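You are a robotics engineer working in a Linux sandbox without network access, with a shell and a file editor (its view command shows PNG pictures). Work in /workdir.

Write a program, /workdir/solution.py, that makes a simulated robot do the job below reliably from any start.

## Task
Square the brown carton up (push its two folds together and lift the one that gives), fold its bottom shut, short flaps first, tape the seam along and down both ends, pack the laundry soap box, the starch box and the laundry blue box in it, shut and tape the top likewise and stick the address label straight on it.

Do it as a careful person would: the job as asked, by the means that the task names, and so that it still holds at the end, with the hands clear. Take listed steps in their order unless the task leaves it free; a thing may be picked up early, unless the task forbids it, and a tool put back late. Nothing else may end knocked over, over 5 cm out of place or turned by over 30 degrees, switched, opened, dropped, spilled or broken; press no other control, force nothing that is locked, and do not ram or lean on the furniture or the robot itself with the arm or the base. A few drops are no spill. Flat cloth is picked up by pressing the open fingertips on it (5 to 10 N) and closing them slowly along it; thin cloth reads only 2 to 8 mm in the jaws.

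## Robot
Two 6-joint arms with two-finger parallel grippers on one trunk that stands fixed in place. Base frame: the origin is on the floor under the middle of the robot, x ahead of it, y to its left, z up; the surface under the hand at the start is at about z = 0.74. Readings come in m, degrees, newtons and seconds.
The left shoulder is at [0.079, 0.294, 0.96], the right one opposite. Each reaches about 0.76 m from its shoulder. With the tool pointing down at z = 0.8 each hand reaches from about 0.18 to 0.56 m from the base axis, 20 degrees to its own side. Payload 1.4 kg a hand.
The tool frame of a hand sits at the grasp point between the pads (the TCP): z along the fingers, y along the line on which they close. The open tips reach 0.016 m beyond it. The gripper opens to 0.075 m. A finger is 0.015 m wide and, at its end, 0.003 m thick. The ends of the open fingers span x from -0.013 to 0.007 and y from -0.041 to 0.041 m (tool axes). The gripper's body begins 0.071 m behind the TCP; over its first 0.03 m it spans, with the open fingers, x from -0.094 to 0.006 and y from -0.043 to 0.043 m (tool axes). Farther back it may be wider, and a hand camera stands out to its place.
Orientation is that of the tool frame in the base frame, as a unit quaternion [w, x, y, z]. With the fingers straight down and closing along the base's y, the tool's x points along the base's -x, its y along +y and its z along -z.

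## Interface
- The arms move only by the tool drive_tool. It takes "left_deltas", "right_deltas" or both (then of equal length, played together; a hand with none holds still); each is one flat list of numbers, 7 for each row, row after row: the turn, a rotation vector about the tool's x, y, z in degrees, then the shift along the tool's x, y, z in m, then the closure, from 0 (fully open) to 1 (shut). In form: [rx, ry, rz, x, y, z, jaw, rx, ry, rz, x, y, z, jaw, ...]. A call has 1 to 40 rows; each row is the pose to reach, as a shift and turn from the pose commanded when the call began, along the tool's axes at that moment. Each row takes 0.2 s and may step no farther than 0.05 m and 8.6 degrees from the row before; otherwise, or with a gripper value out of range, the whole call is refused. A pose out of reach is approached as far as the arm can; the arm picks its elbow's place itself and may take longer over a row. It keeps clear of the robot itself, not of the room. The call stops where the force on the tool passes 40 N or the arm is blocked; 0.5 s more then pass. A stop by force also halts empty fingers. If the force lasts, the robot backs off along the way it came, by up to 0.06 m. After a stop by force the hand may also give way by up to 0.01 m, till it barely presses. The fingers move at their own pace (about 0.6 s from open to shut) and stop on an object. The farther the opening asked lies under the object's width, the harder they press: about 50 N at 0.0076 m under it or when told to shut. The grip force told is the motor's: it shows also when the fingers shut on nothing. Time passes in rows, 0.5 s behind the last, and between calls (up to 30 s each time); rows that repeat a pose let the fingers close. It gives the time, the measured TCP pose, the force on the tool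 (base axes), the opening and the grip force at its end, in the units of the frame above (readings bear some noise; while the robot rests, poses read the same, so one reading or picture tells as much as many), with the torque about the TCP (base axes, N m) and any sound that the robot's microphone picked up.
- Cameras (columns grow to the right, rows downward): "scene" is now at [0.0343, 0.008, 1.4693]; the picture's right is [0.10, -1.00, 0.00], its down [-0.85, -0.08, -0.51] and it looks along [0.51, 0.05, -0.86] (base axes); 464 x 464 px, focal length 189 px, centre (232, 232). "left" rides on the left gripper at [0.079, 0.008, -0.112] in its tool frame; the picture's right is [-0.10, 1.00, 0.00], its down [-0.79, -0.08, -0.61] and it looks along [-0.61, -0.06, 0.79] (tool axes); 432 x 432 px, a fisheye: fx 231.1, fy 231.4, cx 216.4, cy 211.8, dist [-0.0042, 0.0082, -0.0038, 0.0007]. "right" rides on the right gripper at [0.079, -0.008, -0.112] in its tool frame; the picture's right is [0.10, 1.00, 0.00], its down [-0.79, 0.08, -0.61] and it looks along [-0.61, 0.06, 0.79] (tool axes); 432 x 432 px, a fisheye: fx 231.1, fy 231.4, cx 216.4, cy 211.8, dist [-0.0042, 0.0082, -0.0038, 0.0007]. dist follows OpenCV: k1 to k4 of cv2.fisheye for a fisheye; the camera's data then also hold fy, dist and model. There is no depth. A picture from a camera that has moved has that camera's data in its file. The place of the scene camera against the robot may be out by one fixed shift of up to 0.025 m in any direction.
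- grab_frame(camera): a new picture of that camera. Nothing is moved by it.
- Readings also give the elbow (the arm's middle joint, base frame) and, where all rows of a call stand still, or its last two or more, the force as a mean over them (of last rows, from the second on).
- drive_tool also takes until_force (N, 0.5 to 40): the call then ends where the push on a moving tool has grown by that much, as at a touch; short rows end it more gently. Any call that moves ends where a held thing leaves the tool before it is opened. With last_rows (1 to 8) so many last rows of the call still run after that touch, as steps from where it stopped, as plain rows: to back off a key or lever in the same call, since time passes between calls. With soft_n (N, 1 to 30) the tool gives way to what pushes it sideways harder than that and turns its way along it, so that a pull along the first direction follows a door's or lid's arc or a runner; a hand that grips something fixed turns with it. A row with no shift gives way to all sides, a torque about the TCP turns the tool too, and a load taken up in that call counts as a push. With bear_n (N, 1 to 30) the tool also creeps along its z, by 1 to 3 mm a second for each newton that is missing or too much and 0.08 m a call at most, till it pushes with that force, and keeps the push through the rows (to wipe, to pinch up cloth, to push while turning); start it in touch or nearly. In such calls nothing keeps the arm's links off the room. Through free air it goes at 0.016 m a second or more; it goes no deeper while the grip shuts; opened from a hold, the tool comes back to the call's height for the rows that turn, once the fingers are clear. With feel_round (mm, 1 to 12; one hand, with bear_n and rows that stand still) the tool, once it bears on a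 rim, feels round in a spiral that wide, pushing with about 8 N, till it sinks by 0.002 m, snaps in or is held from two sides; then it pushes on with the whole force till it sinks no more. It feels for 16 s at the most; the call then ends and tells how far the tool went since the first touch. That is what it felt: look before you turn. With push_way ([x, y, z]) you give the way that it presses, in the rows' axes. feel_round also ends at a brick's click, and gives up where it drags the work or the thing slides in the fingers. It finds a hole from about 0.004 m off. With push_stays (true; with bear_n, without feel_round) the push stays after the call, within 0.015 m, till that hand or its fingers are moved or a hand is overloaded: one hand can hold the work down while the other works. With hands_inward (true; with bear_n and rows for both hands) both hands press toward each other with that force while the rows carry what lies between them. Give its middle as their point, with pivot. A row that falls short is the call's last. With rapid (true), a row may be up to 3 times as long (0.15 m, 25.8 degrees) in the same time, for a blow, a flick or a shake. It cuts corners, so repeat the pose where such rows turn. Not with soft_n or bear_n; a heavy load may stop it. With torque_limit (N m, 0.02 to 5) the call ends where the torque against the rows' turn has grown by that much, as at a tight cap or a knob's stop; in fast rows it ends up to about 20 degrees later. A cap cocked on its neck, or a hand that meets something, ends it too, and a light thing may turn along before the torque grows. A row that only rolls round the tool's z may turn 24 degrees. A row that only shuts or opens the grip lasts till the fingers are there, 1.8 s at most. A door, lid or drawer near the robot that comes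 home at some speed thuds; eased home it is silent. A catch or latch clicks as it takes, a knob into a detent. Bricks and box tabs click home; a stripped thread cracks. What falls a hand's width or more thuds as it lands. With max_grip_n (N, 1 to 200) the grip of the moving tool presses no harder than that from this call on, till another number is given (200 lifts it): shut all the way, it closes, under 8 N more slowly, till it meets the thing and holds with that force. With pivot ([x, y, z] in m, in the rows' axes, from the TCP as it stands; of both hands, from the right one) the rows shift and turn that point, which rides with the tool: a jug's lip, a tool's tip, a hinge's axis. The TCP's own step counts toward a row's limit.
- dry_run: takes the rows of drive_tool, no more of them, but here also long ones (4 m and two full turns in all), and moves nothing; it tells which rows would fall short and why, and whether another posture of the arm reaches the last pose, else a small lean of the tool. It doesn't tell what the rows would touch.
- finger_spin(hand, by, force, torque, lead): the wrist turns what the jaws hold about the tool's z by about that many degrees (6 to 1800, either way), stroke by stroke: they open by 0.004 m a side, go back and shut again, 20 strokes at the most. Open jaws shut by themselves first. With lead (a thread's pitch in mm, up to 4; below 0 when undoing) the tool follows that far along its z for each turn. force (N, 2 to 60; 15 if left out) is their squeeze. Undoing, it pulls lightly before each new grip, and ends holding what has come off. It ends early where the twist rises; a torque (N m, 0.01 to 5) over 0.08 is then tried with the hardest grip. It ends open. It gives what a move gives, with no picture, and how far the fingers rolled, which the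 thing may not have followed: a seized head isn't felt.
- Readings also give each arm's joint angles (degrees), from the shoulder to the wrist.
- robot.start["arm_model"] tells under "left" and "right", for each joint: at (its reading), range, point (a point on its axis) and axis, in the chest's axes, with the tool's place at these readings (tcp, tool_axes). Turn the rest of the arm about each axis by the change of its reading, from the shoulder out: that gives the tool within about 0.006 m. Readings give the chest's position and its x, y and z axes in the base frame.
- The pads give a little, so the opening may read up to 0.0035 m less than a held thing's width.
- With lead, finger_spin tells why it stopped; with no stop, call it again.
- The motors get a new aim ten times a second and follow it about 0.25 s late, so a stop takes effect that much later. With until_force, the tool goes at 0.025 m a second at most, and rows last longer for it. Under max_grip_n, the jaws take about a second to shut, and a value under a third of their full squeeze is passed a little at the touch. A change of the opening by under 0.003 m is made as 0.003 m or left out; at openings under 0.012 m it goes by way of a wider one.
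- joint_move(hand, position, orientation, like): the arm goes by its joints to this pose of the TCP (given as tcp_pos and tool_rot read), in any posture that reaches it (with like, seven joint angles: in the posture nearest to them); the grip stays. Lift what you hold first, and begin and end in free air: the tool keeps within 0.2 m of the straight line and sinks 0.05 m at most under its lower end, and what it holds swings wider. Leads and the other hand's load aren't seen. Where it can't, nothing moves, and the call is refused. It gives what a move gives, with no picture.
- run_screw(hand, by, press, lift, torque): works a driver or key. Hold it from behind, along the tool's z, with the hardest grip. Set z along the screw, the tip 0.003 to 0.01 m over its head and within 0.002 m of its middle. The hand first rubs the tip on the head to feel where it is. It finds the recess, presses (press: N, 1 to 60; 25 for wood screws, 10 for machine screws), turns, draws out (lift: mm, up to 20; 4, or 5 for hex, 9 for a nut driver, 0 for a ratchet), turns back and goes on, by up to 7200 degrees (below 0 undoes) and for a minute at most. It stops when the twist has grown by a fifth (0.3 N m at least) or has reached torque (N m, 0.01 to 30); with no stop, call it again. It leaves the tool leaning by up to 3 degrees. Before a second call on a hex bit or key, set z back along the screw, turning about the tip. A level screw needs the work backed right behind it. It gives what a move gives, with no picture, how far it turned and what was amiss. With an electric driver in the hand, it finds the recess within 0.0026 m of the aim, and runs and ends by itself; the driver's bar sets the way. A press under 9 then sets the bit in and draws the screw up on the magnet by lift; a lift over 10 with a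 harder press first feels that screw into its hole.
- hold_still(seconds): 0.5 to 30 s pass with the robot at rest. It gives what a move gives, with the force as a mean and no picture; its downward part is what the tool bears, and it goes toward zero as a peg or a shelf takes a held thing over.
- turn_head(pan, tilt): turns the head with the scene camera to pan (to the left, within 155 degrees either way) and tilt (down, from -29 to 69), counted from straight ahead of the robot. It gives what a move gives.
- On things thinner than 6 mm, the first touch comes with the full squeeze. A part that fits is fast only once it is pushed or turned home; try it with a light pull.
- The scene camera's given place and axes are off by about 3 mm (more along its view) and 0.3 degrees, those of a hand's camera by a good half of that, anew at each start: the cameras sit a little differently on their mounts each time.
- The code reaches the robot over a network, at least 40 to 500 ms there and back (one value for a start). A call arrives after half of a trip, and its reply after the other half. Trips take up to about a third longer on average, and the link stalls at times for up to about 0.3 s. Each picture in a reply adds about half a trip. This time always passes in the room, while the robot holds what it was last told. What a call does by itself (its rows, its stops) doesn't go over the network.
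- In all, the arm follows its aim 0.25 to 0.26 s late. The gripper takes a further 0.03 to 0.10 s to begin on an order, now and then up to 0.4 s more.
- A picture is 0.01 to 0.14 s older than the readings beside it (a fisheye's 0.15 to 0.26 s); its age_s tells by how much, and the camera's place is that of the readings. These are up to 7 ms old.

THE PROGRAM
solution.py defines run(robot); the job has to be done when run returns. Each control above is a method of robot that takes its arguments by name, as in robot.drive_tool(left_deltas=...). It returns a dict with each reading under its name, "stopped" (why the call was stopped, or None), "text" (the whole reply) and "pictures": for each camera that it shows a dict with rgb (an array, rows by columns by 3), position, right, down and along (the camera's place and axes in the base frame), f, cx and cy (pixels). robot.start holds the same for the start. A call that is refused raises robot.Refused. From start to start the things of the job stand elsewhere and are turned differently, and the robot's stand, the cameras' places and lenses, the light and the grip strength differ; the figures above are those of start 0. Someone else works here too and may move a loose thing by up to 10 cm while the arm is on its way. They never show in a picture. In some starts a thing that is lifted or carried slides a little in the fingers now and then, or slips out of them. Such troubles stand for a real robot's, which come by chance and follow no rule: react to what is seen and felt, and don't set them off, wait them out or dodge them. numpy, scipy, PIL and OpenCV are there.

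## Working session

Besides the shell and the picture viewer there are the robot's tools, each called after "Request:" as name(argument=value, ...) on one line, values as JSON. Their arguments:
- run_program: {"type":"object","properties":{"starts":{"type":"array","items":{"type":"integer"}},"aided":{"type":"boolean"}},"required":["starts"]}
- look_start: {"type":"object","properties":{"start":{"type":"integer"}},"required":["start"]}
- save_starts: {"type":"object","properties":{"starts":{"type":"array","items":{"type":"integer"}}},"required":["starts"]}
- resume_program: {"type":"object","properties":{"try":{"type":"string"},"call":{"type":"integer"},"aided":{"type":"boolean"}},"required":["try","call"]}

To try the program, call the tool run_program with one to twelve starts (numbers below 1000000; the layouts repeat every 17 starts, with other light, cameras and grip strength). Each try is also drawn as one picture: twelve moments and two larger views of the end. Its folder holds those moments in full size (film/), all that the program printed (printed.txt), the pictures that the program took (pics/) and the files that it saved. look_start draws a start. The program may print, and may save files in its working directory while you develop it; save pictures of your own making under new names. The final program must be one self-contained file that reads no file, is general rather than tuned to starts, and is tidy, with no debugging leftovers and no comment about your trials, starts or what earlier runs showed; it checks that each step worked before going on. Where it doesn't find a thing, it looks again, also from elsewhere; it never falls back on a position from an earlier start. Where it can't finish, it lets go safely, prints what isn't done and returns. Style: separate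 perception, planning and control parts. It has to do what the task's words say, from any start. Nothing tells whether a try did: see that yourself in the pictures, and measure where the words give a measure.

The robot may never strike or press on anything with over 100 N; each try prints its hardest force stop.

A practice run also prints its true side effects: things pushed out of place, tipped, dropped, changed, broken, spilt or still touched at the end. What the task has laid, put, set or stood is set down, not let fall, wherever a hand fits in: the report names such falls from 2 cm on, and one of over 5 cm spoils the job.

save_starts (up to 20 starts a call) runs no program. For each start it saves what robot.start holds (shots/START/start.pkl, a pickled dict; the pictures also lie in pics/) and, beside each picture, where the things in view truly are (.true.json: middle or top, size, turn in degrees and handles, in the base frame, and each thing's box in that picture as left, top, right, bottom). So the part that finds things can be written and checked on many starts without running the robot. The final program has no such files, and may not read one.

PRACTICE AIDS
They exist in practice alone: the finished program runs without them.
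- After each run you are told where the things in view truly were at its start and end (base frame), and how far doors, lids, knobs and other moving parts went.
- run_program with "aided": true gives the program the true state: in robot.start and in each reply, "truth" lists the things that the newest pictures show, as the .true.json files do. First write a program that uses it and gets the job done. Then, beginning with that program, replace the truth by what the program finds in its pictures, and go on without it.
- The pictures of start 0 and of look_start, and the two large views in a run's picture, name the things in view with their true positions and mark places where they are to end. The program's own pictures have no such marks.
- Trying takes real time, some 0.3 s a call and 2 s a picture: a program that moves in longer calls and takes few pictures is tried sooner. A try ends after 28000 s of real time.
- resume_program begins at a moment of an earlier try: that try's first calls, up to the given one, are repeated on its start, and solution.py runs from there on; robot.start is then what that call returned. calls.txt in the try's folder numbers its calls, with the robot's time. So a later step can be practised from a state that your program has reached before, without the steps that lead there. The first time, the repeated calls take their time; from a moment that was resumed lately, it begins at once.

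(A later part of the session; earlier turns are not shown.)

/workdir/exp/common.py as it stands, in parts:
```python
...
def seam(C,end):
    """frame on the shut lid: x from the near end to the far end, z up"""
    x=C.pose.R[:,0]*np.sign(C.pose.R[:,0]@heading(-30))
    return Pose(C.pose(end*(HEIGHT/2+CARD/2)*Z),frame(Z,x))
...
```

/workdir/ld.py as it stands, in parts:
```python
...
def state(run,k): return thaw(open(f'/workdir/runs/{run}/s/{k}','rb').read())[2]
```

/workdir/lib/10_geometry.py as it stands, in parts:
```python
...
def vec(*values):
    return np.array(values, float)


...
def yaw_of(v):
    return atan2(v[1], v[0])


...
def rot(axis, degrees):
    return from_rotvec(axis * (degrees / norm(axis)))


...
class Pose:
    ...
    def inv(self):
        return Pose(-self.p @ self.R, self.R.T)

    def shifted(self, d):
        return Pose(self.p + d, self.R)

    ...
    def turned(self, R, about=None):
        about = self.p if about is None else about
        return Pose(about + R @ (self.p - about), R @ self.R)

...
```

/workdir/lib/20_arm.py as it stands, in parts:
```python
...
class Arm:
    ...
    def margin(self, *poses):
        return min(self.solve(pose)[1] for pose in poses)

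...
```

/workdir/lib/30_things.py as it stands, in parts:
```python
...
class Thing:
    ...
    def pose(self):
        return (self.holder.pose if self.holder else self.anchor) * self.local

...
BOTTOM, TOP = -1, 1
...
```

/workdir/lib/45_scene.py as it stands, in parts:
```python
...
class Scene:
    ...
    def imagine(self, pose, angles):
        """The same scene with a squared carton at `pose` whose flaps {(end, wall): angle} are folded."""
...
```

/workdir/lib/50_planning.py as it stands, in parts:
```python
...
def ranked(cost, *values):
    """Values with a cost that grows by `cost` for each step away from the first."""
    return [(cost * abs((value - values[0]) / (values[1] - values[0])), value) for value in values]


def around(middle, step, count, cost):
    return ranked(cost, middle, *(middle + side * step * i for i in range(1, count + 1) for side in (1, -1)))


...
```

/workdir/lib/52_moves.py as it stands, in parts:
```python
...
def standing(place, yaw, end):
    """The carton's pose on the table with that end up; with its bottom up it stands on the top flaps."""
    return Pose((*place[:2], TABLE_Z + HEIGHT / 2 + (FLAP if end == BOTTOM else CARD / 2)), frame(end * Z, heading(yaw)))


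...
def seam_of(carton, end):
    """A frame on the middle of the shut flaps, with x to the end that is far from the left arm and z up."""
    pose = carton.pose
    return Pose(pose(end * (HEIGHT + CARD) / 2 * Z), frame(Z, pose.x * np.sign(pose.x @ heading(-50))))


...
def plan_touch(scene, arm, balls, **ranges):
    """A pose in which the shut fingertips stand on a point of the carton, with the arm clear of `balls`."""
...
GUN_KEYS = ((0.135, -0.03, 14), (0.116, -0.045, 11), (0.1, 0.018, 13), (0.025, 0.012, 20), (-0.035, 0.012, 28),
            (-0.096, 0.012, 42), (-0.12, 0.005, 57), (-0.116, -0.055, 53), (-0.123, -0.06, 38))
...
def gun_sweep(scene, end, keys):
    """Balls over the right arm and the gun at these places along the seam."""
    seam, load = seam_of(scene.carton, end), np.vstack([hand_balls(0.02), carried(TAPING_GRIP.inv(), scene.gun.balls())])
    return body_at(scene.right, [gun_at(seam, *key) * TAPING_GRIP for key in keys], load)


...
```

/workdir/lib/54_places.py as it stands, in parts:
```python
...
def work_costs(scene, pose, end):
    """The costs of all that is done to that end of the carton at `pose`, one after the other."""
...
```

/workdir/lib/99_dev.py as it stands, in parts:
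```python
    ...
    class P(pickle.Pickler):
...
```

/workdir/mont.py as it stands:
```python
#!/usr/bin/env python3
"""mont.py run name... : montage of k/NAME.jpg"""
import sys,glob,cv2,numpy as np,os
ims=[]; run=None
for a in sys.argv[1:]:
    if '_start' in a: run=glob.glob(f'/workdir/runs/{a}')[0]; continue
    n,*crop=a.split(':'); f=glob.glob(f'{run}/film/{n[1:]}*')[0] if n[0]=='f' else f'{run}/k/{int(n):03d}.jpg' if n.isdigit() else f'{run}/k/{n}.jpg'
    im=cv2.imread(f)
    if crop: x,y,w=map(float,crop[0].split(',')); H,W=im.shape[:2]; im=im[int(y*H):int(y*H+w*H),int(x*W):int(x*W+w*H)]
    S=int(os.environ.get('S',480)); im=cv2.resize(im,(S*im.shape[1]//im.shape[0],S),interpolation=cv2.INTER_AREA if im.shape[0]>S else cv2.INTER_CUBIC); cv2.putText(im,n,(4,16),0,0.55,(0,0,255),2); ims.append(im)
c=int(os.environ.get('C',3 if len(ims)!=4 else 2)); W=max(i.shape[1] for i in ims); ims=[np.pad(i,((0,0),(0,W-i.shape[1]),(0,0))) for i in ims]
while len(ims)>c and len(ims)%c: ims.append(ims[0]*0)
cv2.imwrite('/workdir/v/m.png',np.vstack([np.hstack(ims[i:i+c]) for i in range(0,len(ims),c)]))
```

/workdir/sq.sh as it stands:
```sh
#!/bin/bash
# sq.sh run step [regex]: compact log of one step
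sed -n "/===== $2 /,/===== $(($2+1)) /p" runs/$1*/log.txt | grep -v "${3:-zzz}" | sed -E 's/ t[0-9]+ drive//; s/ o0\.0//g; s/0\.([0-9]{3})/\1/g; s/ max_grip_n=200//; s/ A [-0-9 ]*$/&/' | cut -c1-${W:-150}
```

View /workdir/v/m.png

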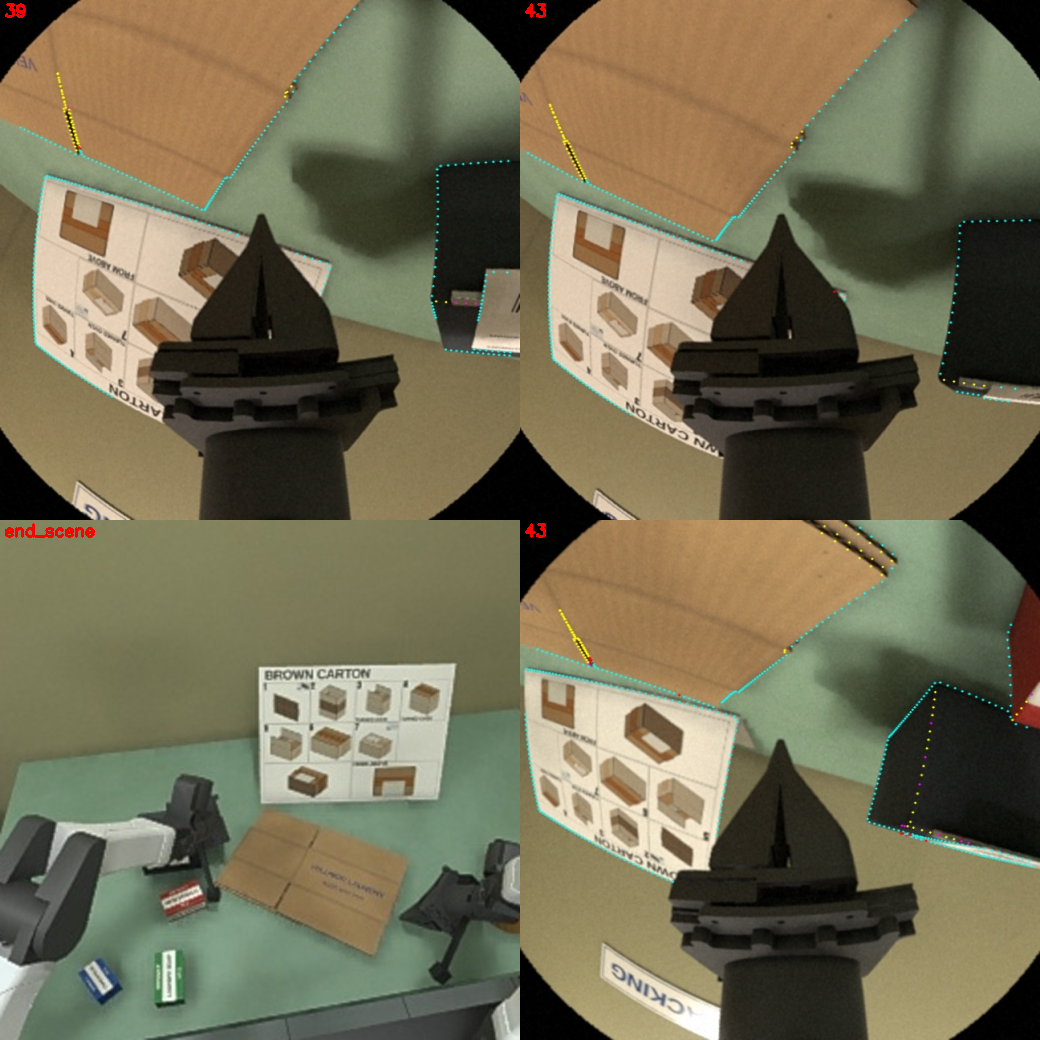

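```bash
cd /workdir && cat lib/45_scene.py; sed -n 140,254p lib/30_things.py; cat fake.py | head -60; cat ed.py
```

```text
RESTING = vec(1, 1, 0, 0, 0, 600)   # how a thing on the table can stray, for each metre of doubt
GRIPPED = vec(0.003, 0.004, 0.002, 1.5, 4, 3)   # how a thing can sit in a hand, in the tool's axes


class Scene:
    """All that is known of the room, kept up to date from pictures."""

    def __init__(self, start):
        self.arms = self.left, self.right = Arm("left"), Arm("right")
        self.mount = Mount()
        self.carton, self.gun, self.feeder, self.leaflet = Carton(), TapeGun(), label_feeder(), leaflet()
        self.boxes = [Packet("laundry soap box", (0.085, 0.048, 0.030), GREEN), Packet("starch box", (0.075, 0.046, 0.036), RED),
                      Packet("laundry blue box", (0.060, 0.042, 0.034), BLUE)]
        self.marks = {self.leaflet: WHITE, self.gun: ORANGE, self.carton: BROWN, self.feeder: WHITE,
                      **{box: box.colour for box in self.boxes}}
        self.table = None
        self.guesses = {}   # for each thing the ways and poses in which the last search took it to lie, the likeliest first
        self.belief = Belief([self.mount, *self.arms, *self.marks])
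        for unknown in (self.mount, *self.arms):
            self.belief.renew(unknown, unknown.SPREAD)
        self.read(start)
        self.lens = {arm: arm.reading.inv() * View(start["pictures"][arm.name]).given for arm in self.arms}
        self.seen_from = {arm: arm.reading for arm in self.arms}

    def read(self, reply):
        for arm in self.arms:
            turn = Rotation.from_quat(np.roll(reply[arm.name + "_tool_rot"], -1)).as_matrix()
            arm.reading, arm.opening = Pose(reply[arm.name + "_tcp_pos"], turn), reply[arm.name + "_opening"]

    def things(self):
        return [thing for thing in self.marks if thing.found]

    def held_by(self, arm):
        return [thing for thing in self.marks if thing.holder is arm]

    def put(self, thing, pose, doubt):
        thing.put(pose)
        thing.found, thing.rest = True, pose
        self.belief.renew(thing, RESTING * doubt + vec(0, 0, 0.0005, 0.1, 0.1, 0))

    def lay(self, thing, way, pose):
        thing.lying(way)
        self.put(thing, pose, 0.012)
        if thing is self.carton:
            self.expect(SQUARE, thing.square, 0.5 if thing.taped else min(thing.square / 4, 9))

    def hold(self, thing, arm):
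        thing.rest, thing.home = thing.pose, thing.home or thing.pose
        tipping = np.degrees(np.arcsin(arm.pose.y[2]))
        thing.put(thing.pose.turned(rot(cross(arm.pose.y, Z), tipping * (abs(tipping) > 8)), arm.pose.p), arm)
        self.belief.renew(thing, GRIPPED)

    def empty_feeder(self):
        self.feeder.own_parts, self.marks[self.feeder] = self.feeder.own_parts[:1], DARK

    def expect(self, slot, angle, doubt):
        """Tells what an angle of the carton should now be."""
        self.carton.values[slot] = angle
        self.belief.renew(self.carton, [doubt], slot)

    def reshape(self, angle, doubt):
        """Tells that the carton is now opened by that angle, with its middle where it was."""
        carton, middle = self.carton, self.carton.middle()
        self.expect(SQUARE, angle, doubt)
        self.put(carton, carton.pose.shifted(middle - carton.middle()), 0.003)

    def bodies(self):
        return np.vstack([arm.body() for arm in self.arms])

    def camera(self, view, arm):
        return arm.pose * self.lens[arm] if arm else self.mount.true(view.given)

    def learn(self, view, arm, things):
        return self.belief.update(view, arm or self.mount, partial(self.camera, view, arm), things, self.bodies)

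    def absorb(self, view, arm=None):
        """Learns from a view of the scene camera or of an arm's camera, but not from things that are not where they should be.

        Returns for each thing how much of its rim is in view and the share of it that was found.
        """
        if arm:
            arm.reading = view.given * self.lens[arm].inv()
        for moved in (other for other in self.arms if other is arm or self.held_by(other)):
            shift, turn = moved.reading.gap(self.seen_from[moved])
            self.seen_from[moved] = moved.reading
            self.belief.loosen(moved, moved.DRIFT * min(1.5, 0.4 + shift / 0.15 + turn / 40))
        before, seen = self.belief.snapshot(), self.learn(view, arm, self.things())
        strays = {thing for thing, (count, share) in seen.items() if count >= 15 and share < 0.3}
        if strays:
            self.belief.restore(before)
            if len(strays) < len(seen):
                seen.update(self.learn(view, arm, [thing for thing in seen if thing not in strays]))
        return defaultdict(lambda: (0, 0.0), seen)

    def pick(self, view, arm, thing, guesses):
        """Acts on that one of the guesses about a thing which a view bears out best."""
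        def support(guess):
            before = self.belief.snapshot()
            guess()
            count, _ = self.learn(view, arm, self.things())[thing]
            self.belief.restore(before)
            if count == 0:
                return -math.inf
            own = view.outline.owner == view.outline.things.index(thing)
            return np.sum(view.matched[own] - 0.5)

        max(guesses, key=support)()
        self.learn(view, arm, self.things())

    def imagine(self, pose, angles):
        """The same scene with a squared carton at `pose` whose flaps {(end, wall): angle} are folded."""
        scene, carton = copy.copy(self), Carton()
        carton.put(pose)
        carton.found, carton.values[SQUARE] = True, 90
        for flap, angle in angles.items():
            carton.values[carton.slot(*flap)] = angle
        scene.carton, scene.marks = carton, {carton if thing is self.carton else thing: colour for thing, colour in self.marks.items()}
        return scene

    def discover(self, view, arm, wanted, fallen):
        """Searches a view for the table and the wanted things, which may have fallen; returns those that it doesn't show."""
        view.pose = self.camera(view, arm)
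        self.table = self.table or find_table(view)
        if self.table is None:
            return wanted
        pixels = np.moveaxis(np.mgrid[:view.rgb.shape[0]:4, :view.rgb.shape[1]:4][::-1], 0, -1) + 1.5
        behind = view.hidden(view.on_level(pixels, TABLE_Z).reshape(-1, 3), self.bodies()).reshape(pixels.shape[:2])
        behind = np.kron(behind, np.ones((4, 4), bool))[:view.rgb.shape[0], :view.rgb.shape[1]]
        for thing in wanted:
            thing.found = False
        for thing in (thing for thing in self.marks if thing in wanted):
            taken = paint(view, [block for other in self.things() for block in other.blocks() if thing is not self.carton]) >= 0
            covered, finds = behind | ndimage.binary_dilation(taken, iterations=2), []
            for way in range(thing.WAYS if fallen else 1):
                thing.put(thing.lying(way))
                score, pose = search(view, thing, self.marks[thing], self.table, covered)
                finds += [(score * 0.99 ** way, way, pose)] if pose else []
            self.guesses[thing] = [find[1:] for find in sorted(finds, key=lambda find: -find[0])[:6]]
            if finds:
                self.lay(thing, *self.guesses[thing][0])
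        seen = self.absorb(view, arm)
        for thing in wanted:
            thing.found = thing.found and seen[thing][1] > 0.3
        return [thing for thing in wanted if not thing.found]

    def reconsider(self, view, arm, thing):
        """Makes out from a close view how a thing lies that has been searched for, and how the carton is folded."""
        if self.guesses[thing]:
            self.pick(view, arm, thing, [partial(self.lay, thing, *guess) for guess in self.guesses[thing]])
        else:
            self.belief.loosen(thing, RESTING * 0.008)
            self.absorb(view, arm)
        end = self.carton.upper_end()
        if thing is self.carton and end and end not in thing.taped:
            for wall in LONG_WALLS + SHORT_WALLS:
                under = wall in SHORT_WALLS and max(thing.angle(end, other) for other in LONG_WALLS) > 25
                self.pick(view, arm, thing, [partial(self.expect, thing.slot(end, wall), angle, 9) for angle in (80, 60, 40, 20, 0)[:1 if under else None]])
        return self.absorb(view, arm)[thing]

    def note_contents(self, view, arm):
        """Notes which boxes a view into the open carton shows inside of it."""
        self.absorb(view, arm)
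        corners = Block(self.carton.pose, (LENGTH, WIDTH, HEIGHT)).corners()
        mouth = np.zeros(view.rgb.shape[:2], np.uint8)
        cv2.fillConvexPoly(mouth, cv2.convexHull(np.int32(view.project(corners[CORNERS[:, 2] > 0]))), 1)
        pixel_area = (norm(view.pose.p - self.carton.pose.p) / view.focal[0]) ** 2
        for box in self.boxes:
            area = np.sum((view.shares[box.colour] > 0.5) * mouth) * pixel_area
            SPY.say('inside', box.name, round(area * 1e6))  # DEV
            if area > 0.00015 and not box.found:
                box.packed = True
ROLL = vec(0.0385, 0.009, 0.0)
ROLLER = vec(0.141, -0.050, 0.0)
LABEL = Block(Pose((0, -0.026, 0.0378)), (0.076, 0.114, 0.0005), WHITE)
LABEL_AREA = LABEL.size[0] * LABEL.size[1]


class TapeGun(Thing):
    """Its x goes from the handle to the roller, and its z from the side plate, on which it should lie, along the roll's axis."""

    WAYS = 2
    PLATE = [Block(Pose((0.015, -0.008, -0.0275)), (0.11, 0.06, 0.003), STEEL),
             Block(Pose((0.087, -0.026, -0.0275), rot(Z, -32)), (0.085, 0.034, 0.003), STEEL)]

    def __init__(self):
        parts = [HANDLE, Block(Pose(ROLLER), (0.02, 0.02, 0.052)), *disc(ROLL, 0.0532, 0.05, ORANGE, 8), *disc(ROLL, 0.0364, 0.051, BLUE, 6)]
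        hull = [HANDLE, Block(Pose((0.07, -0.035, 0)), (0.166, 0.054, 0.058)), *disc(ROLL, 0.054, 0.058, ORANGE, 4)]
        super().__init__("tape gun", parts, 0.029, 360, hull, 5.3)
        self.overturned = False

    def parts(self):
        return self.own_parts + self.PLATE * self.overturned

    def lying(self, way):
        self.overturned = way == 1
        return Pose((*self.rest.p[:2], TABLE_Z + self.height - 0.002 * way), rot(Y, -4 * way) @ rot(X, 180 * way))


def label_feeder():
    return Thing("label feeder", [Block(Pose((0, 0.004, -0.001)), (0.118, 0.107, 0.073)), LABEL], 0.0375, 360)


def leaflet():
    return Thing("leaflet", [Block(Pose(R=rot(X, -30)), (0.422, 0.001, 0.302), WHITE)], 0.135, 360)


LENGTH, WIDTH, HEIGHT = 0.200, 0.140, 0.096   # between the creases
CARD, FLAP = 0.004, 0.072
BOTTOM, TOP = -1, 1
LEFT, BACK, RIGHT, FRONT = range(4)
SHORT_WALLS, LONG_WALLS = (LEFT, RIGHT), (BACK, FRONT)
FLAPS = list(product((BOTTOM, TOP), range(4)))
FLAT = 2   # the angle of the flat carton
SQUARE = 6   # index of the angle by which the carton is opened; the flaps' angles follow it


class Carton(Thing):
    """Its x goes to the left wall, y to the back wall and z to the top. Squared, and with a flap shut, the angle is 90."""

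    ATTITUDES = (frame(-Z, X), frame(Z, X), frame(X, Y), frame(-X, Y), frame(X, Z), frame(-X, Z))
    OPENINGS = (FLAT, 22, 42, 62, 82)
    WAYS = len(OPENINGS) + len(ATTITUDES)

    def __init__(self):
        super().__init__("carton", None, WIDTH / 2 + CARD)
        self.values = np.r_[np.zeros(6), FLAT, np.zeros(len(FLAPS))]
        self.put(Pose(self.anchor.p, frame(X, Y)))
        self.rest, self.taped = self.pose, set()

    def lying(self, way):
        """The first ways keep its last attitude and differ in how far it is opened."""
        folded = self.values[SQUARE + 1:].max() > 40
        if way >= len(self.OPENINGS):
            self.values[SQUARE] = 89 if folded else 80
            return self.resting(self.rest.p, self.ATTITUDES[way - len(self.OPENINGS)])
        self.values[SQUARE] = 89 if folded else self.OPENINGS[way]
        return self.resting(self.rest.p, self.rest.R)

    def upper_end(self):
        """The end that is up, or 0 if the carton lies on a side."""
        return round(self.pose.z[2])

    @property
    def square(self):
        return self.values[SQUARE]

    @staticmethod
    def slot(end, wall):
        return SQUARE + 1 + FLAPS.index((end, wall))

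    def angle(self, end, wall):
        return self.values[self.slot(end, wall)]

    def wall(self, wall):
        """A wall's middle in the carton's frame, with x along it, y to the inside and z to the top; and its length."""
        long_side, short_side = LENGTH * X, WIDTH * heading(180 - self.square)
        along = (short_side, -long_side, -short_side, long_side)[wall]
        middle = ((long_side, short_side, -long_side, -short_side)[wall] + short_side - WIDTH * Y) / 2
        R = frame(Z, along)
        return Pose(middle - CARD / 2 * R[:, 1], R), norm(along)

    def middle(self):
        return self.pose((self.wall(FRONT)[0].p + self.wall(BACK)[0].p) / 2)

    def hinge(self, end, wall):
        """A flap's hinge in the carton's frame, with x along it, y to the inside and z the way that the open flap stands."""
        rise = HEIGHT / 2 - (CARD if wall in SHORT_WALLS else 0)
        return self.wall(wall)[0] * Pose(end * rise * Z, np.diag([end, 1.0, end]))

    def flap(self, end, wall, angle):
        """The hinge's frame turned along with the flap."""
        return self.hinge(end, wall) * Pose(R=rot(X, -angle))

    def parts(self):
        """The four walls, then the flaps in the order of FLAPS."""
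        walls = [self.wall(wall) for wall in range(4)]
        parts = [Block(pose, (length, CARD, HEIGHT - 2 * CARD * (wall in SHORT_WALLS)), BROWN) for wall, (pose, length) in enumerate(walls)]
        for end, wall in FLAPS:
            middle = self.flap(end, wall, self.angle(end, wall)) * Pose(FLAP / 2 * Z)
            parts.append(Block(middle, (walls[wall][1] - 0.006, CARD, FLAP), BROWN))
        return parts

    def blocks_but(self, end, *walls):
        """All blocks but those of some flaps."""
        left_out = [4 + FLAPS.index((end, wall)) for wall in walls]
        return [block for index, block in enumerate(self.blocks()) if index not in left_out]
"""kinematic dry run: fake.py layouts..."""
from off1 import *
import inspect,traceback
class SPY:
    roller=staticmethod(lambda *a:0)
    say=staticmethod(lambda *a:0)
import dev; dev.SPY=SPY; dev.taped_share=lambda *a:1; dev.white_patch=lambda v,p,s:(0.0087*(len(s)==2),0)
class Fake:
    class Refused(Exception): pass
    def __init__(s,job): s.job=job; s.t=0; s.n=0; s.out=[]
    def reply(s):
        r={'text':'heard: snap' if any(f.function=='roll' and f.frame.f_locals.get('lean')==36 for f in inspect.stack(0)) else '','stopped':None}
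        for a in s.job.scene.arms:
            p=a.reading_at(a.joints_read(s.cmd[a])-s.job.hands.give[a]); r[a.name+'_tcp_pos']=p.p; r[a.name+'_tool_rot']=np.roll(Rotation.from_matrix(p.R).as_quat(),1); r[a.name+'_opening']=s.o[a]; r[a.name+'_force']=[0,0,0]
        return r
    def drive_tool(s,**k):
        s.n+=1
        for a in s.job.scene.arms:
            if a.name+'_deltas' in k:
                rows=np.reshape(k[a.name+'_deltas'],(-1,7)); P=[s.cmd[a]*Pose(r[3:6],from_rotvec(r[:3])) for r in rows]
                J=np.array([a.joints_read(p) for p in P]); m=min((J-JOINT_LOW).min(),(JOINT_HIGH-J).min(),J[:,2].min()-16)
                who=[f.function for f in inspect.stack(0) if f.filename.endswith('job.py')][-1]
                if m<1: s.out.append(f'{who}:{a.name[0]}m{m:.0f}j{np.argmin(np.minimum(J-JOINT_LOW-[0,0,14,0,0,0],JOINT_HIGH-J).min(0))+1}')
                for p,q in zip([s.cmd[a]]+P,P):
                    d=p.gap(q)
                    if d[0]>0.05 or d[1]>8.6: s.out.append(f'{who}: row too long {d}')
                s.cmd[a]=P[-1]; o=0.075*(1-rows[-1,6])
                if o>0.001 or s.job.hands.jaw[a]>0.001:
                    w=[f.frame.f_locals['width'] for f in inspect.stack(0) if 'width' in f.frame.f_locals]; s.o[a]=o if o>0.001 or 'max_grip_n' not in k else w[0] if w else 0 if 'label' in who else 0.003
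        s.t+=0.2*len(rows)+0.9; return s.reply()
    def hold_still(s,seconds): s.t+=seconds; return s.reply()
    def turn_head(s,**k): return s.reply()
def why(e):
    tb=e.__traceback__
    while tb.tb_next: tb=tb.tb_next
    L=tb.tb_frame.f_locals
    if 'hand' not in L: return ''
    arm,room,S=L['arm'],L['room'],L['self'].scene; out=f"margin {L['margin']:.0f}"
    for n,j in (('start',arm.joints),('goal',L['goal'])):
        B=arm.balls(j,L['hand']); c=[(Solids([b]).gap(B),f'{t.name}{i}',Solids([b])) for t in S.things() if t.holder is not arm for i,b in enumerate(t.hull())]+[(Solids([b]).gap(B),m,Solids([b])) for m,b in (('trunk',TRUNK[0]),('table',S.table))]
        g,m,so=min(c,key=lambda x:x[0]); k=np.argmin([so.gap(b[None]) for b in B]); out+=f" {n} gap {room.gap(B)*1000:.0f} ({m} {g*1000:.0f} ball {k}/{len(L['hand'])}) j{j.round()}"
    return out
def one(s):
    S=scene_of(s); J=Job.__new__(Job); J.scene=S; R=Fake(J); J.hands=Hands(R,S); J.gun_rest=None; J.packed=[]; R.cmd={a:a.reading for a in S.arms}; R.o={a:0.075 for a in S.arms}
    def look(arm=None): R.t+=1.3; return {t:(100,0.9) for t in S.marks}
    J.hands.look=look; J.hands.picture=lambda arm=None:None; S.absorb=lambda v,a=None:look(); S.note_contents=lambda v,a:[setattr(b,'packed',True) for b in S.boxes if not b.found]; t=time.time()
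    for i,(name,step) in list(enumerate(J.steps()))[1:]:
        try: step()
        except Failed as e: R.out.append(why(e)); R.out.append(f'FAILED {i} {name}: {e} @'+' '.join(f'{f.name}:{f.lineno}' for f in traceback.extract_tb(e.__traceback__)[1:])); break
    return f'{s} sim {R.t:.0f} calls {R.n} real {time.time()-t:.0f} '+' '.join(dict.fromkeys(R.out))
if __name__=='__main__':
    from multiprocessing import Pool
    for o in Pool(2).imap(one,[int(a) for a in sys.argv[1:]] or range(12)): print(o,flush=True)
def sub(f,a,b):
    import glob
    f=glob.glob('/workdir/lib/'+f+'*')[0]; s=open(f).read(); assert s.count(a)==1,(f,a,s.count(a)); open(f,'w').write(s.replace(a,b))
def between(f,a,b,new):
    import glob
    f=glob.glob('/workdir/lib/'+f+'*')[0]; s=open(f).read(); assert s.count(a)==1,(f,a,s.count(a)); i=s.index(a); j=s.index(b,i+1) if b else len(s); open(f,'w').write(s[:i]+new+s[j:])
```

```bash
cd /workdir && for d in runs/08[5-9]_* runs/09*; do n=$(grep -c "push (2, 4" $d/log.txt); [ $n -gt 0 ] && echo -n "$(basename $d):$n "; done; echo; for r in 093_start17 093_start28 093_start24; do W=150 ./sq.sh $r 2 | grep -A12 -m1 -B1 "push (2, 4" | cut -c1-130; done
```

```text
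086_start0:1 086_start1:1 086_start4:1 086_start5:1 089_start12:1 089_start13:1 089_start14:1 089_start15:1 091_start15:1 091_start16:1 091_start4:1 091_start5:1 093_start16:1 093_start17:1 093_start18:3 093_start19:1 093_start20:1 093_start23:2 093_start24:1 093_start28:1 
37 L4 R4 L[415 015 764 F -3 8 3] R[430 -332 755 F 1 -7 3] @446 -085 742 y-88 t0
37 # push (2, 4, 002) [4. 1. 0.] [3. 4. 1.]
38 L6 R6 L[415 013 765 F -2 16 5] R[433 -329 759 F 1 -16 -2] sq3 @447 -085 742 y-87 t0
38 # push (5, 15.0, 002) [2. 2. 0.] [6. 1. 4.]
39 L3 R3 L[414 012 765 F 0 20 6] R[432 -327 771 F 1 -19 0] sq8 @446 -085 742 y-87 t0
39 # push (10, 18.0, 002) [ 1.  2. -0.] [7. 1. 3.]
40 L9 R9 L[417 011 769 F -2 11 -1] R[429 -293 850 F 2 -9 5] sq46 @447 -087 744 y-88 t1
40 # push (45, 8.5, 002) [8. 6. 3.] [8. 6. 0.]
41 L11 R11 L[416 -017 767 F -4 7 -0] R[424 -206 890 F 0 -4 8] sq101 @445 -119 745 y-89 t2
41 # push (90, 5) [3. 3. 1.] [19.  7. -3.]
42 R3 R[423 -204 887 F 1 -4 14] sq102
43 L6 L[417 021 801 F 2 -2 -1] @445 -119 742 y-89 t0
44 L20 L[117 523 1.000 F 0 0 2] 
45 R13 R[418 -109 850 F -1 -6 21] sq135 @448 -100 742 y-89 t0
37 L5 R5 L[595 -011 756 F 6 3 2] R[370 -296 774 F -3 -2 0] @532 -099 742 y-130 t0
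37 # push (2, 4, 002) [-3.  1. -0.] [7. 3. 0.]
38 L6 R6 L[590 -016 754 F 4 13 6] R[371 -294 782 F -8 -10 -3] sq5
38 # push (5, 15.0, 002) [-9. -1. -1.] [ 9.  4. -0.]
39 L3 R3 L[588 -017 753 F 7 16 7] R[373 -292 795 F -9 -12 -1] sq10 @532 -100 742 y-130 t0
39 # push (10, 18.0, 002) [-11.  -2.  -2.] [10.  5. -0.]
40 L10 R10 L[587 -016 757 F 3 5 -2] R[392 -263 872 F -4 -5 0] sq48 @524 -104 742 y-130 t0
40 # push (45, 8.5, 002) [-4.  2. -3.] [11.  5. -1.]
41 L11 R11 L[572 -033 755 F 2 1 -1] R[441 -202 911 F -3 -2 2] sq94 @506 -125 743 y-129 t0
41 # push (90, 5) [-6.  1. -4.] [11.  2. -1.]
42 R4 R[442 -201 909 F -2 -1 10] sq96
43 L7 L[605 -001 794 F -0 -0 -2] sq95 @506 -125 742 y-129 t0
44 L27 L[145 513 1.005 F 0 2 3] 
45 R13 R[506 -122 870 F -5 -4 13] sq135 @516 -119 742 y-129 t0
38 L5 R5 L[373 -023 764 F -2 7 6] R[462 -362 761 F 4 -6 -0] @397 -124 742 y-75 t0
38 # push (2, 4, 002) [ 1.  2. -0.] [ 6. -0.  0.]
39 L6 R6 L[374 -025 765 F -5 18 8] R[461 -357 766 F 3 -16 -1] sq4 @396 -123 742 y-75 t0
39 # push (5, 15.0, 002) [-1.  4. -0.] [10. -3.  0.]
40 L4 R4 L[374 -026 766 F -5 20 7] R[460 -356 776 F 5 -18 0] sq8
40 # push (10, 18.0, 002) [-2.  4. -0.] [11. -5. -0.]
41 L9 R9 L[375 -026 769 F -4 10 0] R[449 -325 854 F 3 -9 4] sq46 @397 -126 744 y-75 t1
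41 # push (45, 8.5, 002) [5. 7. 1.] [13. -1. -3.]
42 L11 R11 L[383 -050 766 F -2 3 1] R[426 -249 896 F 3 -2 3] sq97 @404 -155 744 y-77 t1
42 # push (90, 5) [1. 4. 3.] [16.  0. -5.]
43 R3 R[425 -247 893 F 1 -1 11] sq98
44 L6 L[372 -013 800 F 1 -1 -2] sq97 @404 -155 742 y-77 t0
45 L19 L[124 532 995 F -1 -1 -1] 
46 R13 R[405 -161 853 F -2 -5 14] sq135 @406 -148 742 y-77 t0
```

```bash
cd /workdir && grep -h "pressed at" runs/093*/log.txt; W=170 ./sq.sh 093_start16 6 | sed -n 14,40p; W=170 ./sq.sh 091_start16 6 | sed -n 14,36p
```

```text
91 # pressed at [-23.  57.  13.] 52
122 # pressed at [-24.  61.  16.] 50
92 # pressed at [-26.  57.  12.] 52
380 # pressed at [-22.  59.  24.] 48
114 # pressed at [-23.  59.  12.] 52
401 # pressed at [-20.  61.  17.] 50
90 # pressed at [-23.  63.  11.] 52
371 # pressed at [-24.  58.  22.] 48
92 # pressed at [-24.  62.  16.] 50
494 # pressed at [-22.  60.  21.] 48
92 # pressed at [-23.  61.  11.] 52
379 # pressed at [-23.  60.  16.] 50
83 R7 R[444 -216 909 F 1 -0 3 o74.8] B100,-6,99,-2 T0,0,0,1 @410 -237 859 y-60 t90
84 L13 L[468 -122 946 F 0 0 4 o2.4] B100,43,100,-2 @411 -237 859 y-60 t90
85 R8 R[447 -217 1.004 F -4 -0 -2 o74.8] B83,43,88,-2
86 L7 L[456 -129 923 F 0 -0 5 o2.4] B87,70,89,-2 T0,1,0,0 @411 -236 859 y-61 t90
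87 R3 R[509 -216 972 F -4 -1 -1] 
88 look right carton 163/0.80 [15 3 1] A 87 85 69 88 0 0 0 0 0
89 R3 R[513 -218 955 F -0 0 2] 
90 R5 R[505 -219 937 F -3 1 16] B88,74,89,-2
91 L8 R8 L[458 -127 919 F -2 2 2 o13.2] R[505 -219 931 F 2 0 16] B88,80,89,-2 T0,2,0,0 @413 -235 859 y-61 t90
91 # pressed at [-23.  57.  13.] 52
92 L5 L[424 -092 916 F 2 -3 -3 o13.2] B89,84,90,-1 T0,0,0,0 @398 -220 859 y-61 t90
93 R3 R[491 -208 922 F -4 2 27] B89,85,90,-1 @398 -219 859 y-61 t90
94 L13 L[355 -124 992 F -2 2 -2 o40.8] B90,90,90,-1 T0,2,0,0 @395 -210 859 y-59 t90
95 look left carton 98/0.82 [13 2 1] A 87 84 90 89 0 0 0 0 0
96 L3 L[341 -113 984 F 2 -2 0 o40.8] 
97 L4 L[358 -139 971 F -1 2 -1 o40.8] 
98 L2 L[356 -140 969 F 0 0 1 o40.8] 
99 L1 L[358 -140 969 F -3 4 -0 o2.4] 
99 # MISHAP the carton has slid away under the first long flap
100 t209 hold_ seconds=1 
101 L1 L[358 -139 969 F 0 0 0 o17.6] 
102 L5 until_force=20 L[334 -100 997 F 0 -2 0 o17.6] T0,2,0,-1
103 L21 L[117 516 997 F 1 1 1 o17.6] 
104 R7 until_force=20 R[492 -199 990 F -4 -1 -2] B85,53,89,-1 T0,1,0,0 @397 -223 859 y-61 t90
105 R18 R[111 -510 998 F -1 2 -1] 
106 look scene carton 77/0.84 [14 4 1] A 87 84 90 89 0 0 0 0 0
106 # plan_view right c0.1 azimuth=180 elevation=60 distance=0.34 roll=45 aside=-22 (0s)
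86 R2 R[442 -212 949 F -1 0 -1 o74.8] 
87 R7 R[440 -212 911 F 0 -0 3 o74.8] B99,-6,98,-1 @407 -230 859 y-61 t90
88 L13 L[464 -115 946 F 1 0 3 o2.4] B99,43,99,-1 @406 -230 859 y-61 t90
89 R8 R[443 -211 1.005 F -3 -1 -2 o74.8] B83,43,88,-1
90 L7 L[454 -121 929 F 1 -1 4 o2.4] B87,64,89,-1 @405 -229 859 y-61 t90
91 R3 R[512 -211 977 F -1 1 0] 
92 look right carton 163/0.78 [15 2 1] A 87 84 63 89 0 0 0 0 0
93 R3 R[513 -209 957 F 4 0 2] 
94 R4 R[519 -207 938 F 7 2 6] @404 -229 859 y-61 t90
95 L7 L[421 -082 939 F 1 -2 -1 o12.0] sq88 B84,46,88,-1 T2,-1,0,1 @350 -198 856 y-69 t86
96 R5 R[501 -210 919 F 0 1 14] B84,48,88,-1 T1,0,0,1 @342 -192 855 y-71 t88
97 L12 L[349 -117 995 F -1 2 -1 o40.4] sq87 B82,36,88,-1 @344 -191 856 y-71 t89
98 look left carton 98/0.51 [27 -8 4] A 87 84 92 88 0 0 0 0 0
99 L4 L[312 -102 982 F 2 -2 -0 o40.4] 
100 L4 L[324 -127 966 F -1 2 0 o40.4] 
101 L1 L[320 -131 967 F -2 0 0 o2.8] B81,34,88,0 T1,-2,0,1 @340 -196 857 y-67 t89
102 L28 L[360 -116 957 F 1 -2 2 o2.8] sq90 B86,32,87,46 T1,1,0,1 @329 -185 863 y-76 t88
103 R10 R[473 -180 998 F -3 -1 -2] sq91 T1,0,0,0 @328 -185 863 y-76 t88
104 L6 L[405 -145 961 F -3 1 1 o2.4] B86,32,87,44 T1,1,0,0 @386 -218 867 y-64 t90
105 L1 L[407 -143 957 F -1 0 3 o19.6] sq90 B85,32,84,26 T1,0,0,-1 @399 -214 859 y-67 t90
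106 L4 L[397 -095 967 F 2 -1 -0 o19.6] B85,32,84,25 @395 -197 859 y-71 t90
107 look left carton 114/0.54 [50 -17 1] A 87 84 49 89 26 0 0 0 0
107 # ===== 7 tape the bottom real 377
```

```bash
cd /workdir && grep -h "goal\|plan_work_place\|plan_anchor\|plan_pincer" runs/093*/log.txt runs/091*/log.txt | cut -c1-110 | awk '{$1="";$2=""; printf "%s;", $0; if ($3=="plan_anchor") print ""}' | sed 's/plan_//g; s/([0-9]*s)//g; s/camera=.*ease=0.[0-9]//g' | cut -c1-260 | head -30; S=520 C=2 ./mont.py 093_start16 106:0.15,0.2,0.7 f00 | head -1; ls runs/093_start16/film | head -3
```

```text
  goal [ 0.49 -0.18 0.86] 128;  work_place left c46.3  ;  pincer left c1.3 tilt=59 along=-0.055 ;  pincer left c1.5 tilt=66 along=-0.055 ;  pincer left c1.5 tilt=66 along=-0.055 ;  anchor left c39.2 azimuth=-80 tilt=58 roll=45 ;
  goal [ 0.43 -0.15 0.86] 128;  work_place left c21.3  ;  pincer left c1.3 tilt=59 along=-0.055 ;  anchor left c3.7 azimuth=-90 tilt=65 roll=45 ;
  goal [ 0.43 -0.12 0.79] 128;  work_place left c54.8  ;  pincer left c1.3 tilt=59 along=-0.055 ;  anchor left c1.3 azimuth=-100 tilt=65 roll=0 ;
  goal [ 0.41 -0.21 0.86] 128;  work_place left c36.8  ;  pincer left c1.3 tilt=59 along=-0.055 ;  anchor left c4.2 azimuth=-90 tilt=58 roll=45 ;
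  goal [ 0.43 -0.24 0.79] 124;  work_place left c71.5  ;  pincer left c1.3 tilt=59 along=-0.055 ;  pincer left c1.5 tilt=66 along=-0.055 ;  pincer left c1.5 tilt=66 along=-0.055 ;  pincer left c1.5 tilt=66 along=-0.055 ;  anchor left c2.1 azimuth=-90 tilt=58 r
  goal [ 0.41 -0.15 0.86] 128;  work_place left c21.2  ;  pincer left c1.3 tilt=59 along=-0.055 ;  anchor left c7.8 azimuth=-100 tilt=72 roll=0 ;
  goal [ 0.41 -0.15 0.79] 128;  work_place left c38.4  ;  pincer left c1.3 tilt=59 along=-0.055 ;  anchor left c1.6 azimuth=-100 tilt=58 roll=45 ;
  goal [ 0.39 -0.15 0.86] 128;  work_place left c22.9  ;  pincer left c1.3 tilt=59 along=-0.055 ;  anchor left c5.1 azimuth=-90 tilt=65 roll=45 ;
  pincer left c1.5 tilt=66 along=-0.055 ;  anchor left c3.6 azimuth=-90 tilt=65 roll=45 ;
  goal [ 0.41 -0.18 0.79] 128;  work_place left c47.9  ;  pincer left c1.3 tilt=59 along=-0.055 ;  anchor left c1.5 azimuth=-90 tilt=58 roll=45 ;
  goal [ 0.45 -0.18 0.86] -52;  work_place right c24.8  ;  pincer left c1.3 tilt=59 along=-0.055 ;  anchor left c16.3 azimuth=-100 tilt=72 roll=0 ;
  goal [ 0.45 -0.15 0.79] -52;  work_place left c41.6  ;  pincer left c1.3 tilt=59 along=-0.055 ;  anchor left c3.6 azimuth=-90 tilt=65 roll=45 ;
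  goal [ 0.45 -0.18 0.86] -52;  work_place right c26.9  ;  pincer left c1.3 tilt=59 along=-0.055 ;  anchor left c17.2 azimuth=-90 tilt=65 roll=45 ;
  goal [ 0.43 -0.15 0.79] -52;  work_place left c48.7  ;  pincer left c1.3 tilt=59 along=-0.055 ;  anchor left c4.6 azimuth=-90 tilt=65 roll=45 ;
  goal [ 0.49 -0.18 0.86] 128;  work_place left c45.7  ;  pincer left c1.3 tilt=59 along=-0.055 ;  anchor left c4.1 azimuth=-90 tilt=65 roll=45 ;
  goal [ 0.43 -0.15 0.79] 128;  work_place left c57.9  ;  pincer left c1.3 tilt=59 along=-0.055 ;  anchor left c2.5 azimuth=-90 tilt=58 roll=45 ;
  goal [ 0.41 -0.15 0.86] 128;  work_place left c20.1  ;  pincer left c1.3 tilt=59 along=-0.055 ;  anchor left c3.7 azimuth=-90 tilt=65 roll=45 ;
  goal [ 0.43 -0.18 0.79] 128;  work_place left c49.0  ;  pincer left c1.3 tilt=59 along=-0.055 ;  anchor left c1.3 azimuth=-100 tilt=65 roll=0 ;
00_0s.png
01_18s.png
02_56s.png
```

View /workdir/v/m.png

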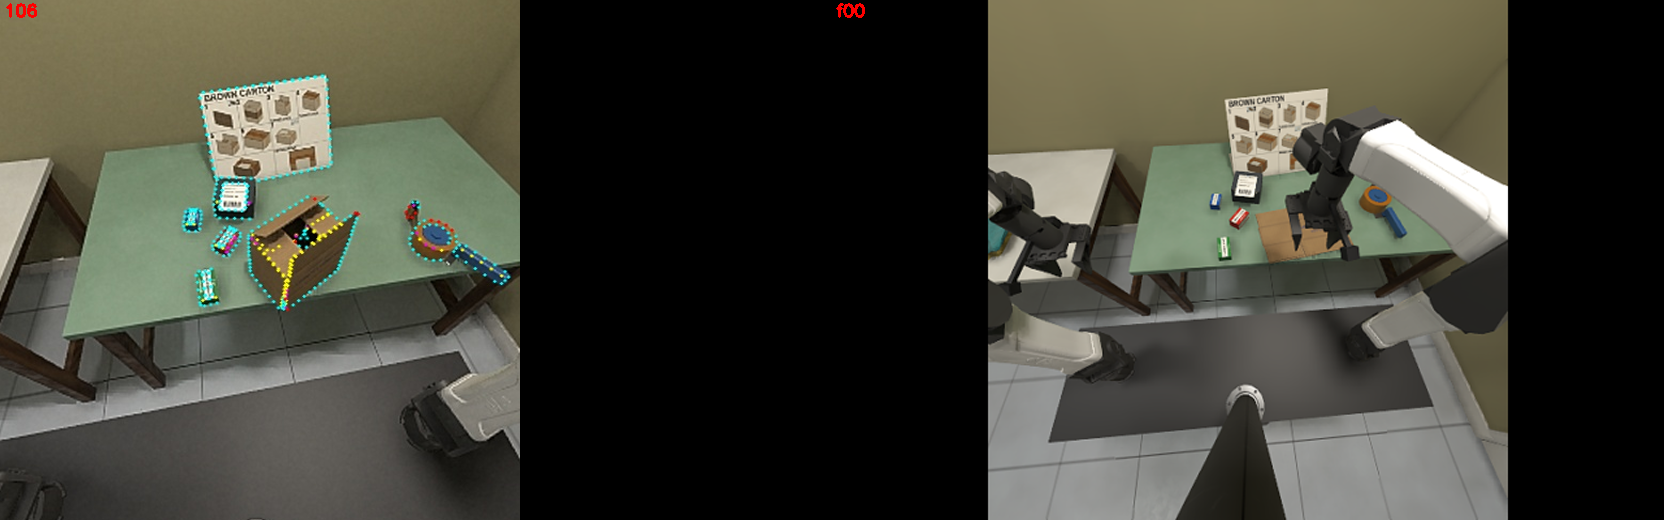

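```bash
cd /workdir && cat ld.py; cat > a1.py <<'E'
from ld import *
import dev,time
from dev import *
for run in ('093_start16','093_start28'):
  n,i,J=state(run,7); S=J.scene; c=S.carton; P=J.work_pose
  print(run,P.p,yaw_of(P.x),c.pose.p,yaw_of(c.pose.x))
  for dx,dy,t in ((0,0,0),(0.02,0,0),(0,-0.02,0),(0,0.02,0),(0,0,6),(0,0,-6),(0.02,-0.02,-6),(0.02,-0.02,6)):
    s=S.imagine(P.turned(rot(Z,t)).shifted((dx,dy,0)),{(BOTTOM,w):90 for w in range(4)}); seam=seam_of(s.carton,BOTTOM); out=[]
    for pts,az,tilt,roll in (((-0.045,-0.065,-0.02),3,(58,65,72),1),((-0.045,-0.065,-0.02,-0.08,0.0),5,(58,65,72,51,79,44),2)):
      t0=time.time()
      try:
        ch=plan_touch(s,s.left,gun_sweep(s,BOTTOM,GUN_KEYS[3:]),point=[(k,seam(vec(x,0.054,0))) for k,x in ranked(0.5,*pts)],azimuth=around(-100,10,az,0.2),tilt=ranked(0.7,*tilt),roll=around(0,45,roll,0.3))
        v=ch.values; out.append(f"c{ch.cost:.0f} x{seam.inv()(v['point'])[0]*1000:.0f} az{v['azimuth']} t{v['tilt']} r{v['roll']} m{s.left.margin(ch.plan):.0f} {time.time()-t0:.1f}s")
      except Failed: out.append('none')
    print(dx,dy,t,*out,sep=' | ')
E
OMP_NUM_THREADS=1 python3 a1.py
```

```text
from dev import *
import dev, io, zlib
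class SPY:
    say=staticmethod(print); roller=staticmethod(lambda *a:0)
dev.SPY=SPY
def thaw(b):
    u=pickle.Unpickler(io.BytesIO(zlib.decompress(b))); u.persistent_load=lambda n: None if n=='@robot' else getattr(dev,n); return u.load()
def shot(run,n):
    f=glob.glob(f'/workdir/runs/{run}/k/{n:03d}_*.pkl')[0]; P=pickle.load(open(f,'rb')); S=thaw(P['scene'])
    return S,View(P),{'left':S.left,'right':S.right}.get(f[:-4].split('_')[-1]),{t['name']:t for t in P['truth']}
def state(run,k): return thaw(open(f'/workdir/runs/{run}/s/{k}','rb').read())[2]Traceback (most recent call last):
  File "/workdir/a1.py", line 5, in <module>
    n,i,J=state(run,7); S=J.scene; c=S.carton; P=J.work_pose
    ^^^^^
TypeError: cannot unpack non-iterable Job object
```

```bash
cd /workdir && sed -i 's/n,i,J=state/J=state/' a1.py && OMP_NUM_THREADS=1 python3 a1.py
```

```text
093_start16 [ 0.49 -0.18  0.86] 128.0 [ 0.487 -0.177  0.86 ] 123.33626372481454
0 | 0 | 0 | c7 x-65 az-100 t72 r0 m23 0.2s | c3 x-80 az-100 t65 r0 m29 1.2s
0.02 | 0 | 0 | c15 x-65 az-100 t72 r0 m23 0.2s | c10 x-80 az-100 t72 r0 m22 1.4s
0 | -0.02 | 0 | c5 x-65 az-90 t65 r45 m37 0.2s | c3 x-80 az-100 t65 r0 m30 0.6s
0 | 0.02 | 0 | c10 x-65 az-80 t58 r45 m47 0.2s | c6 x-80 az-90 t65 r45 m33 1.6s
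0 | 0 | 6 | c2 x-45 az-90 t65 r0 m38 0.1s | c2 x-45 az-90 t65 r0 m38 0.3s
0 | 0 | -6 | none | c43 x-80 az-80 t51 r45 m45 1.6s
0.02 | -0.02 | -6 | none | none
0.02 | -0.02 | 6 | c2 x-45 az-90 t65 r0 m38 0.1s | c2 x-45 az-90 t65 r0 m38 0.2s
093_start28 [ 0.45 -0.18  0.86] -52.0 [ 0.452 -0.177  0.86 ] -53.27718985439871
0 | 0 | 0 | c4 x-65 az-90 t65 r45 m34 0.2s | c3 x-80 az-100 t65 r0 m28 0.7s
0.02 | 0 | 0 | c7 x-65 az-100 t72 r0 m22 0.2s | c4 x-80 az-100 t65 r0 m28 1.2s
0 | -0.02 | 0 | c3 x-65 az-100 t65 r0 m30 0.2s | c3 x-80 az-100 t65 r0 m29 0.6s
0 | 0.02 | 0 | c5 x-65 az-90 t65 r0 m35 0.2s | c3 x-80 az-100 t65 r0 m27 0.6s
0 | 0 | 6 | c1 x-45 az-100 t65 r0 m29 0.1s | c1 x-45 az-100 t65 r0 m29 0.1s
0 | 0 | -6 | c38 x-65 az-100 t65 r0 m28 0.3s | c25 x-80 az-100 t65 r0 m28 1.6s
0.02 | -0.02 | -6 | none | c36 x-80 az-100 t79 r45 m16 1.5s
0.02 | -0.02 | 6 | c2 x-45 az-90 t65 r0 m37 0.1s | c2 x-45 az-90 t65 r0 m37 0.2s
```

```bash
cd /workdir && cat > a2.py <<'E'
from ld import *
from dev import *
import sys
for run in ('093_start16','093_start20'):
  J=state(run,7); S=J.scene; P=J.work_pose
  for end in (BOTTOM,TOP):
   print(run,P.p,end,'gun pincer anchor long s s ...')
   for h in (-60,-56,-52,-48,-44,-40,-36):
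    out=[]
    try:
        for c in work_costs(S,standing(P.p,h,end),end): out.append(c)
    except Failed as e: out.append(99)
    print(h,np.round(out,1),round(sum(out)))
E
OMP_NUM_THREADS=1 python3 a2.py; grep -h -A3 "===== 7 \|===== 16 " runs/093*/log.txt runs/091*/log.txt >/dev/null; for d in runs/093* runs/091*; do grep -h -B6 "===== 7 \|===== 16 " $d/log.txt | grep -o " y-\?[0-9]* t" | tail -2 | tr -d '\n'; done
```

```text
093_start16 [ 0.49 -0.18  0.86] -1 gun pincer anchor long s s ...
-60 [ 0.   1.5 99. ] 100
-56 [ 0.   1.5 35.7  8.4  1.4  5.4  2.6] 55
-52 [0.  1.5 6.6 9.  1.4 6.4 3.8] 29
-48 [ 0.   1.5  1.9 15.2  1.6 10.8  4.1] 35
-44 [ 0.   1.5  1.1 34.4  3.6 34.3  5.7] 81
-40 [ 0.   1.5  1.  99. ] 102
-36 [ 0.   1.5  0.7 99. ] 101
093_start16 [ 0.49 -0.18  0.86] 1 gun pincer anchor long s s ...
-60 [ 0.   1.5 21.9  7.4  1.1  0.8  4.2 11.9  0.8 21.5] 71
-56 [ 0.   1.5  5.1  7.2  1.4  1.2  4.2 12.6  1.9 21.5] 57
-52 [ 0.   1.5  2.   7.   1.4  2.9  4.  14.7  5.4 21.4] 60
-48 [ 0.   1.5  1.2  7.3  1.6  4.2  4.  14.7 11.1 19.2] 65
-44 [ 0.   1.5  1.1  8.2  3.6  6.2  4.  15.4 45.  19.2] 104
-40 [ 0.3  1.5  1.  15.6  7.5 10.1  4.  20.6 45.  20.5] 126
-36 [ 3.9  1.5  0.5 29.7  9.4 18.2  4.  20.6 45.  22.1] 155
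093_start20 [ 0.41 -0.15  0.86] -1 gun pincer anchor long s s ...
-60 [ 0.   1.5 21.2  7.1  0.   0.8  2.2] 33
-56 [0.  1.5 4.7 7.  0.3 0.8 4.2] 19
-52 [0.  1.5 2.  7.1 1.4 0.9 4. ] 17
-48 [0.  1.5 1.2 7.2 1.4 2.6 4.3] 18
-44 [0.  1.5 0.7 7.7 1.4 3.2 2.2] 17
-40 [0.  1.5 0.6 9.7 2.5 5.4 4.6] 24
-36 [ 0.   1.5  0.5 23.6  5.5  6.9  7.7] 46
093_start20 [ 0.41 -0.15  0.86] 1 gun pincer anchor long s s ...
-60 [ 0.   1.5  8.7  9.6  0.   0.   2.3  5.8  0.8 16.3] 45
-56 [ 0.   1.5  2.1  9.5  0.3  0.   3.4  5.8  0.8 14. ] 37
-52 [ 0.   1.5  1.3  9.6  1.4  0.   4.   5.8  0.9 11.9] 36
-48 [ 0.   1.5  1.   9.7  1.4  0.   4.   5.8  2.6 10. ] 36
-44 [ 0.   1.5  0.7  9.9  1.4  0.8  3.4  5.8  6.7 10.2] 40
-40 [ 0.1  1.5  0.6 11.5  2.4  0.8  4.9  8.2 13.  10.6] 54
-36 [ 1.6  1.5  0.5 13.3  5.4  1.4  6.  13.  45.  11.2] 99
 y-53 t y-57 t y-52 t y-52 t y-54 t y-54 t y-52 t y-52 t y-52 t y-52 t y128 t y128 t y128 t y128 t y-67 t y-71 t y-52 t y-53 t y-52 t y-53 t
```

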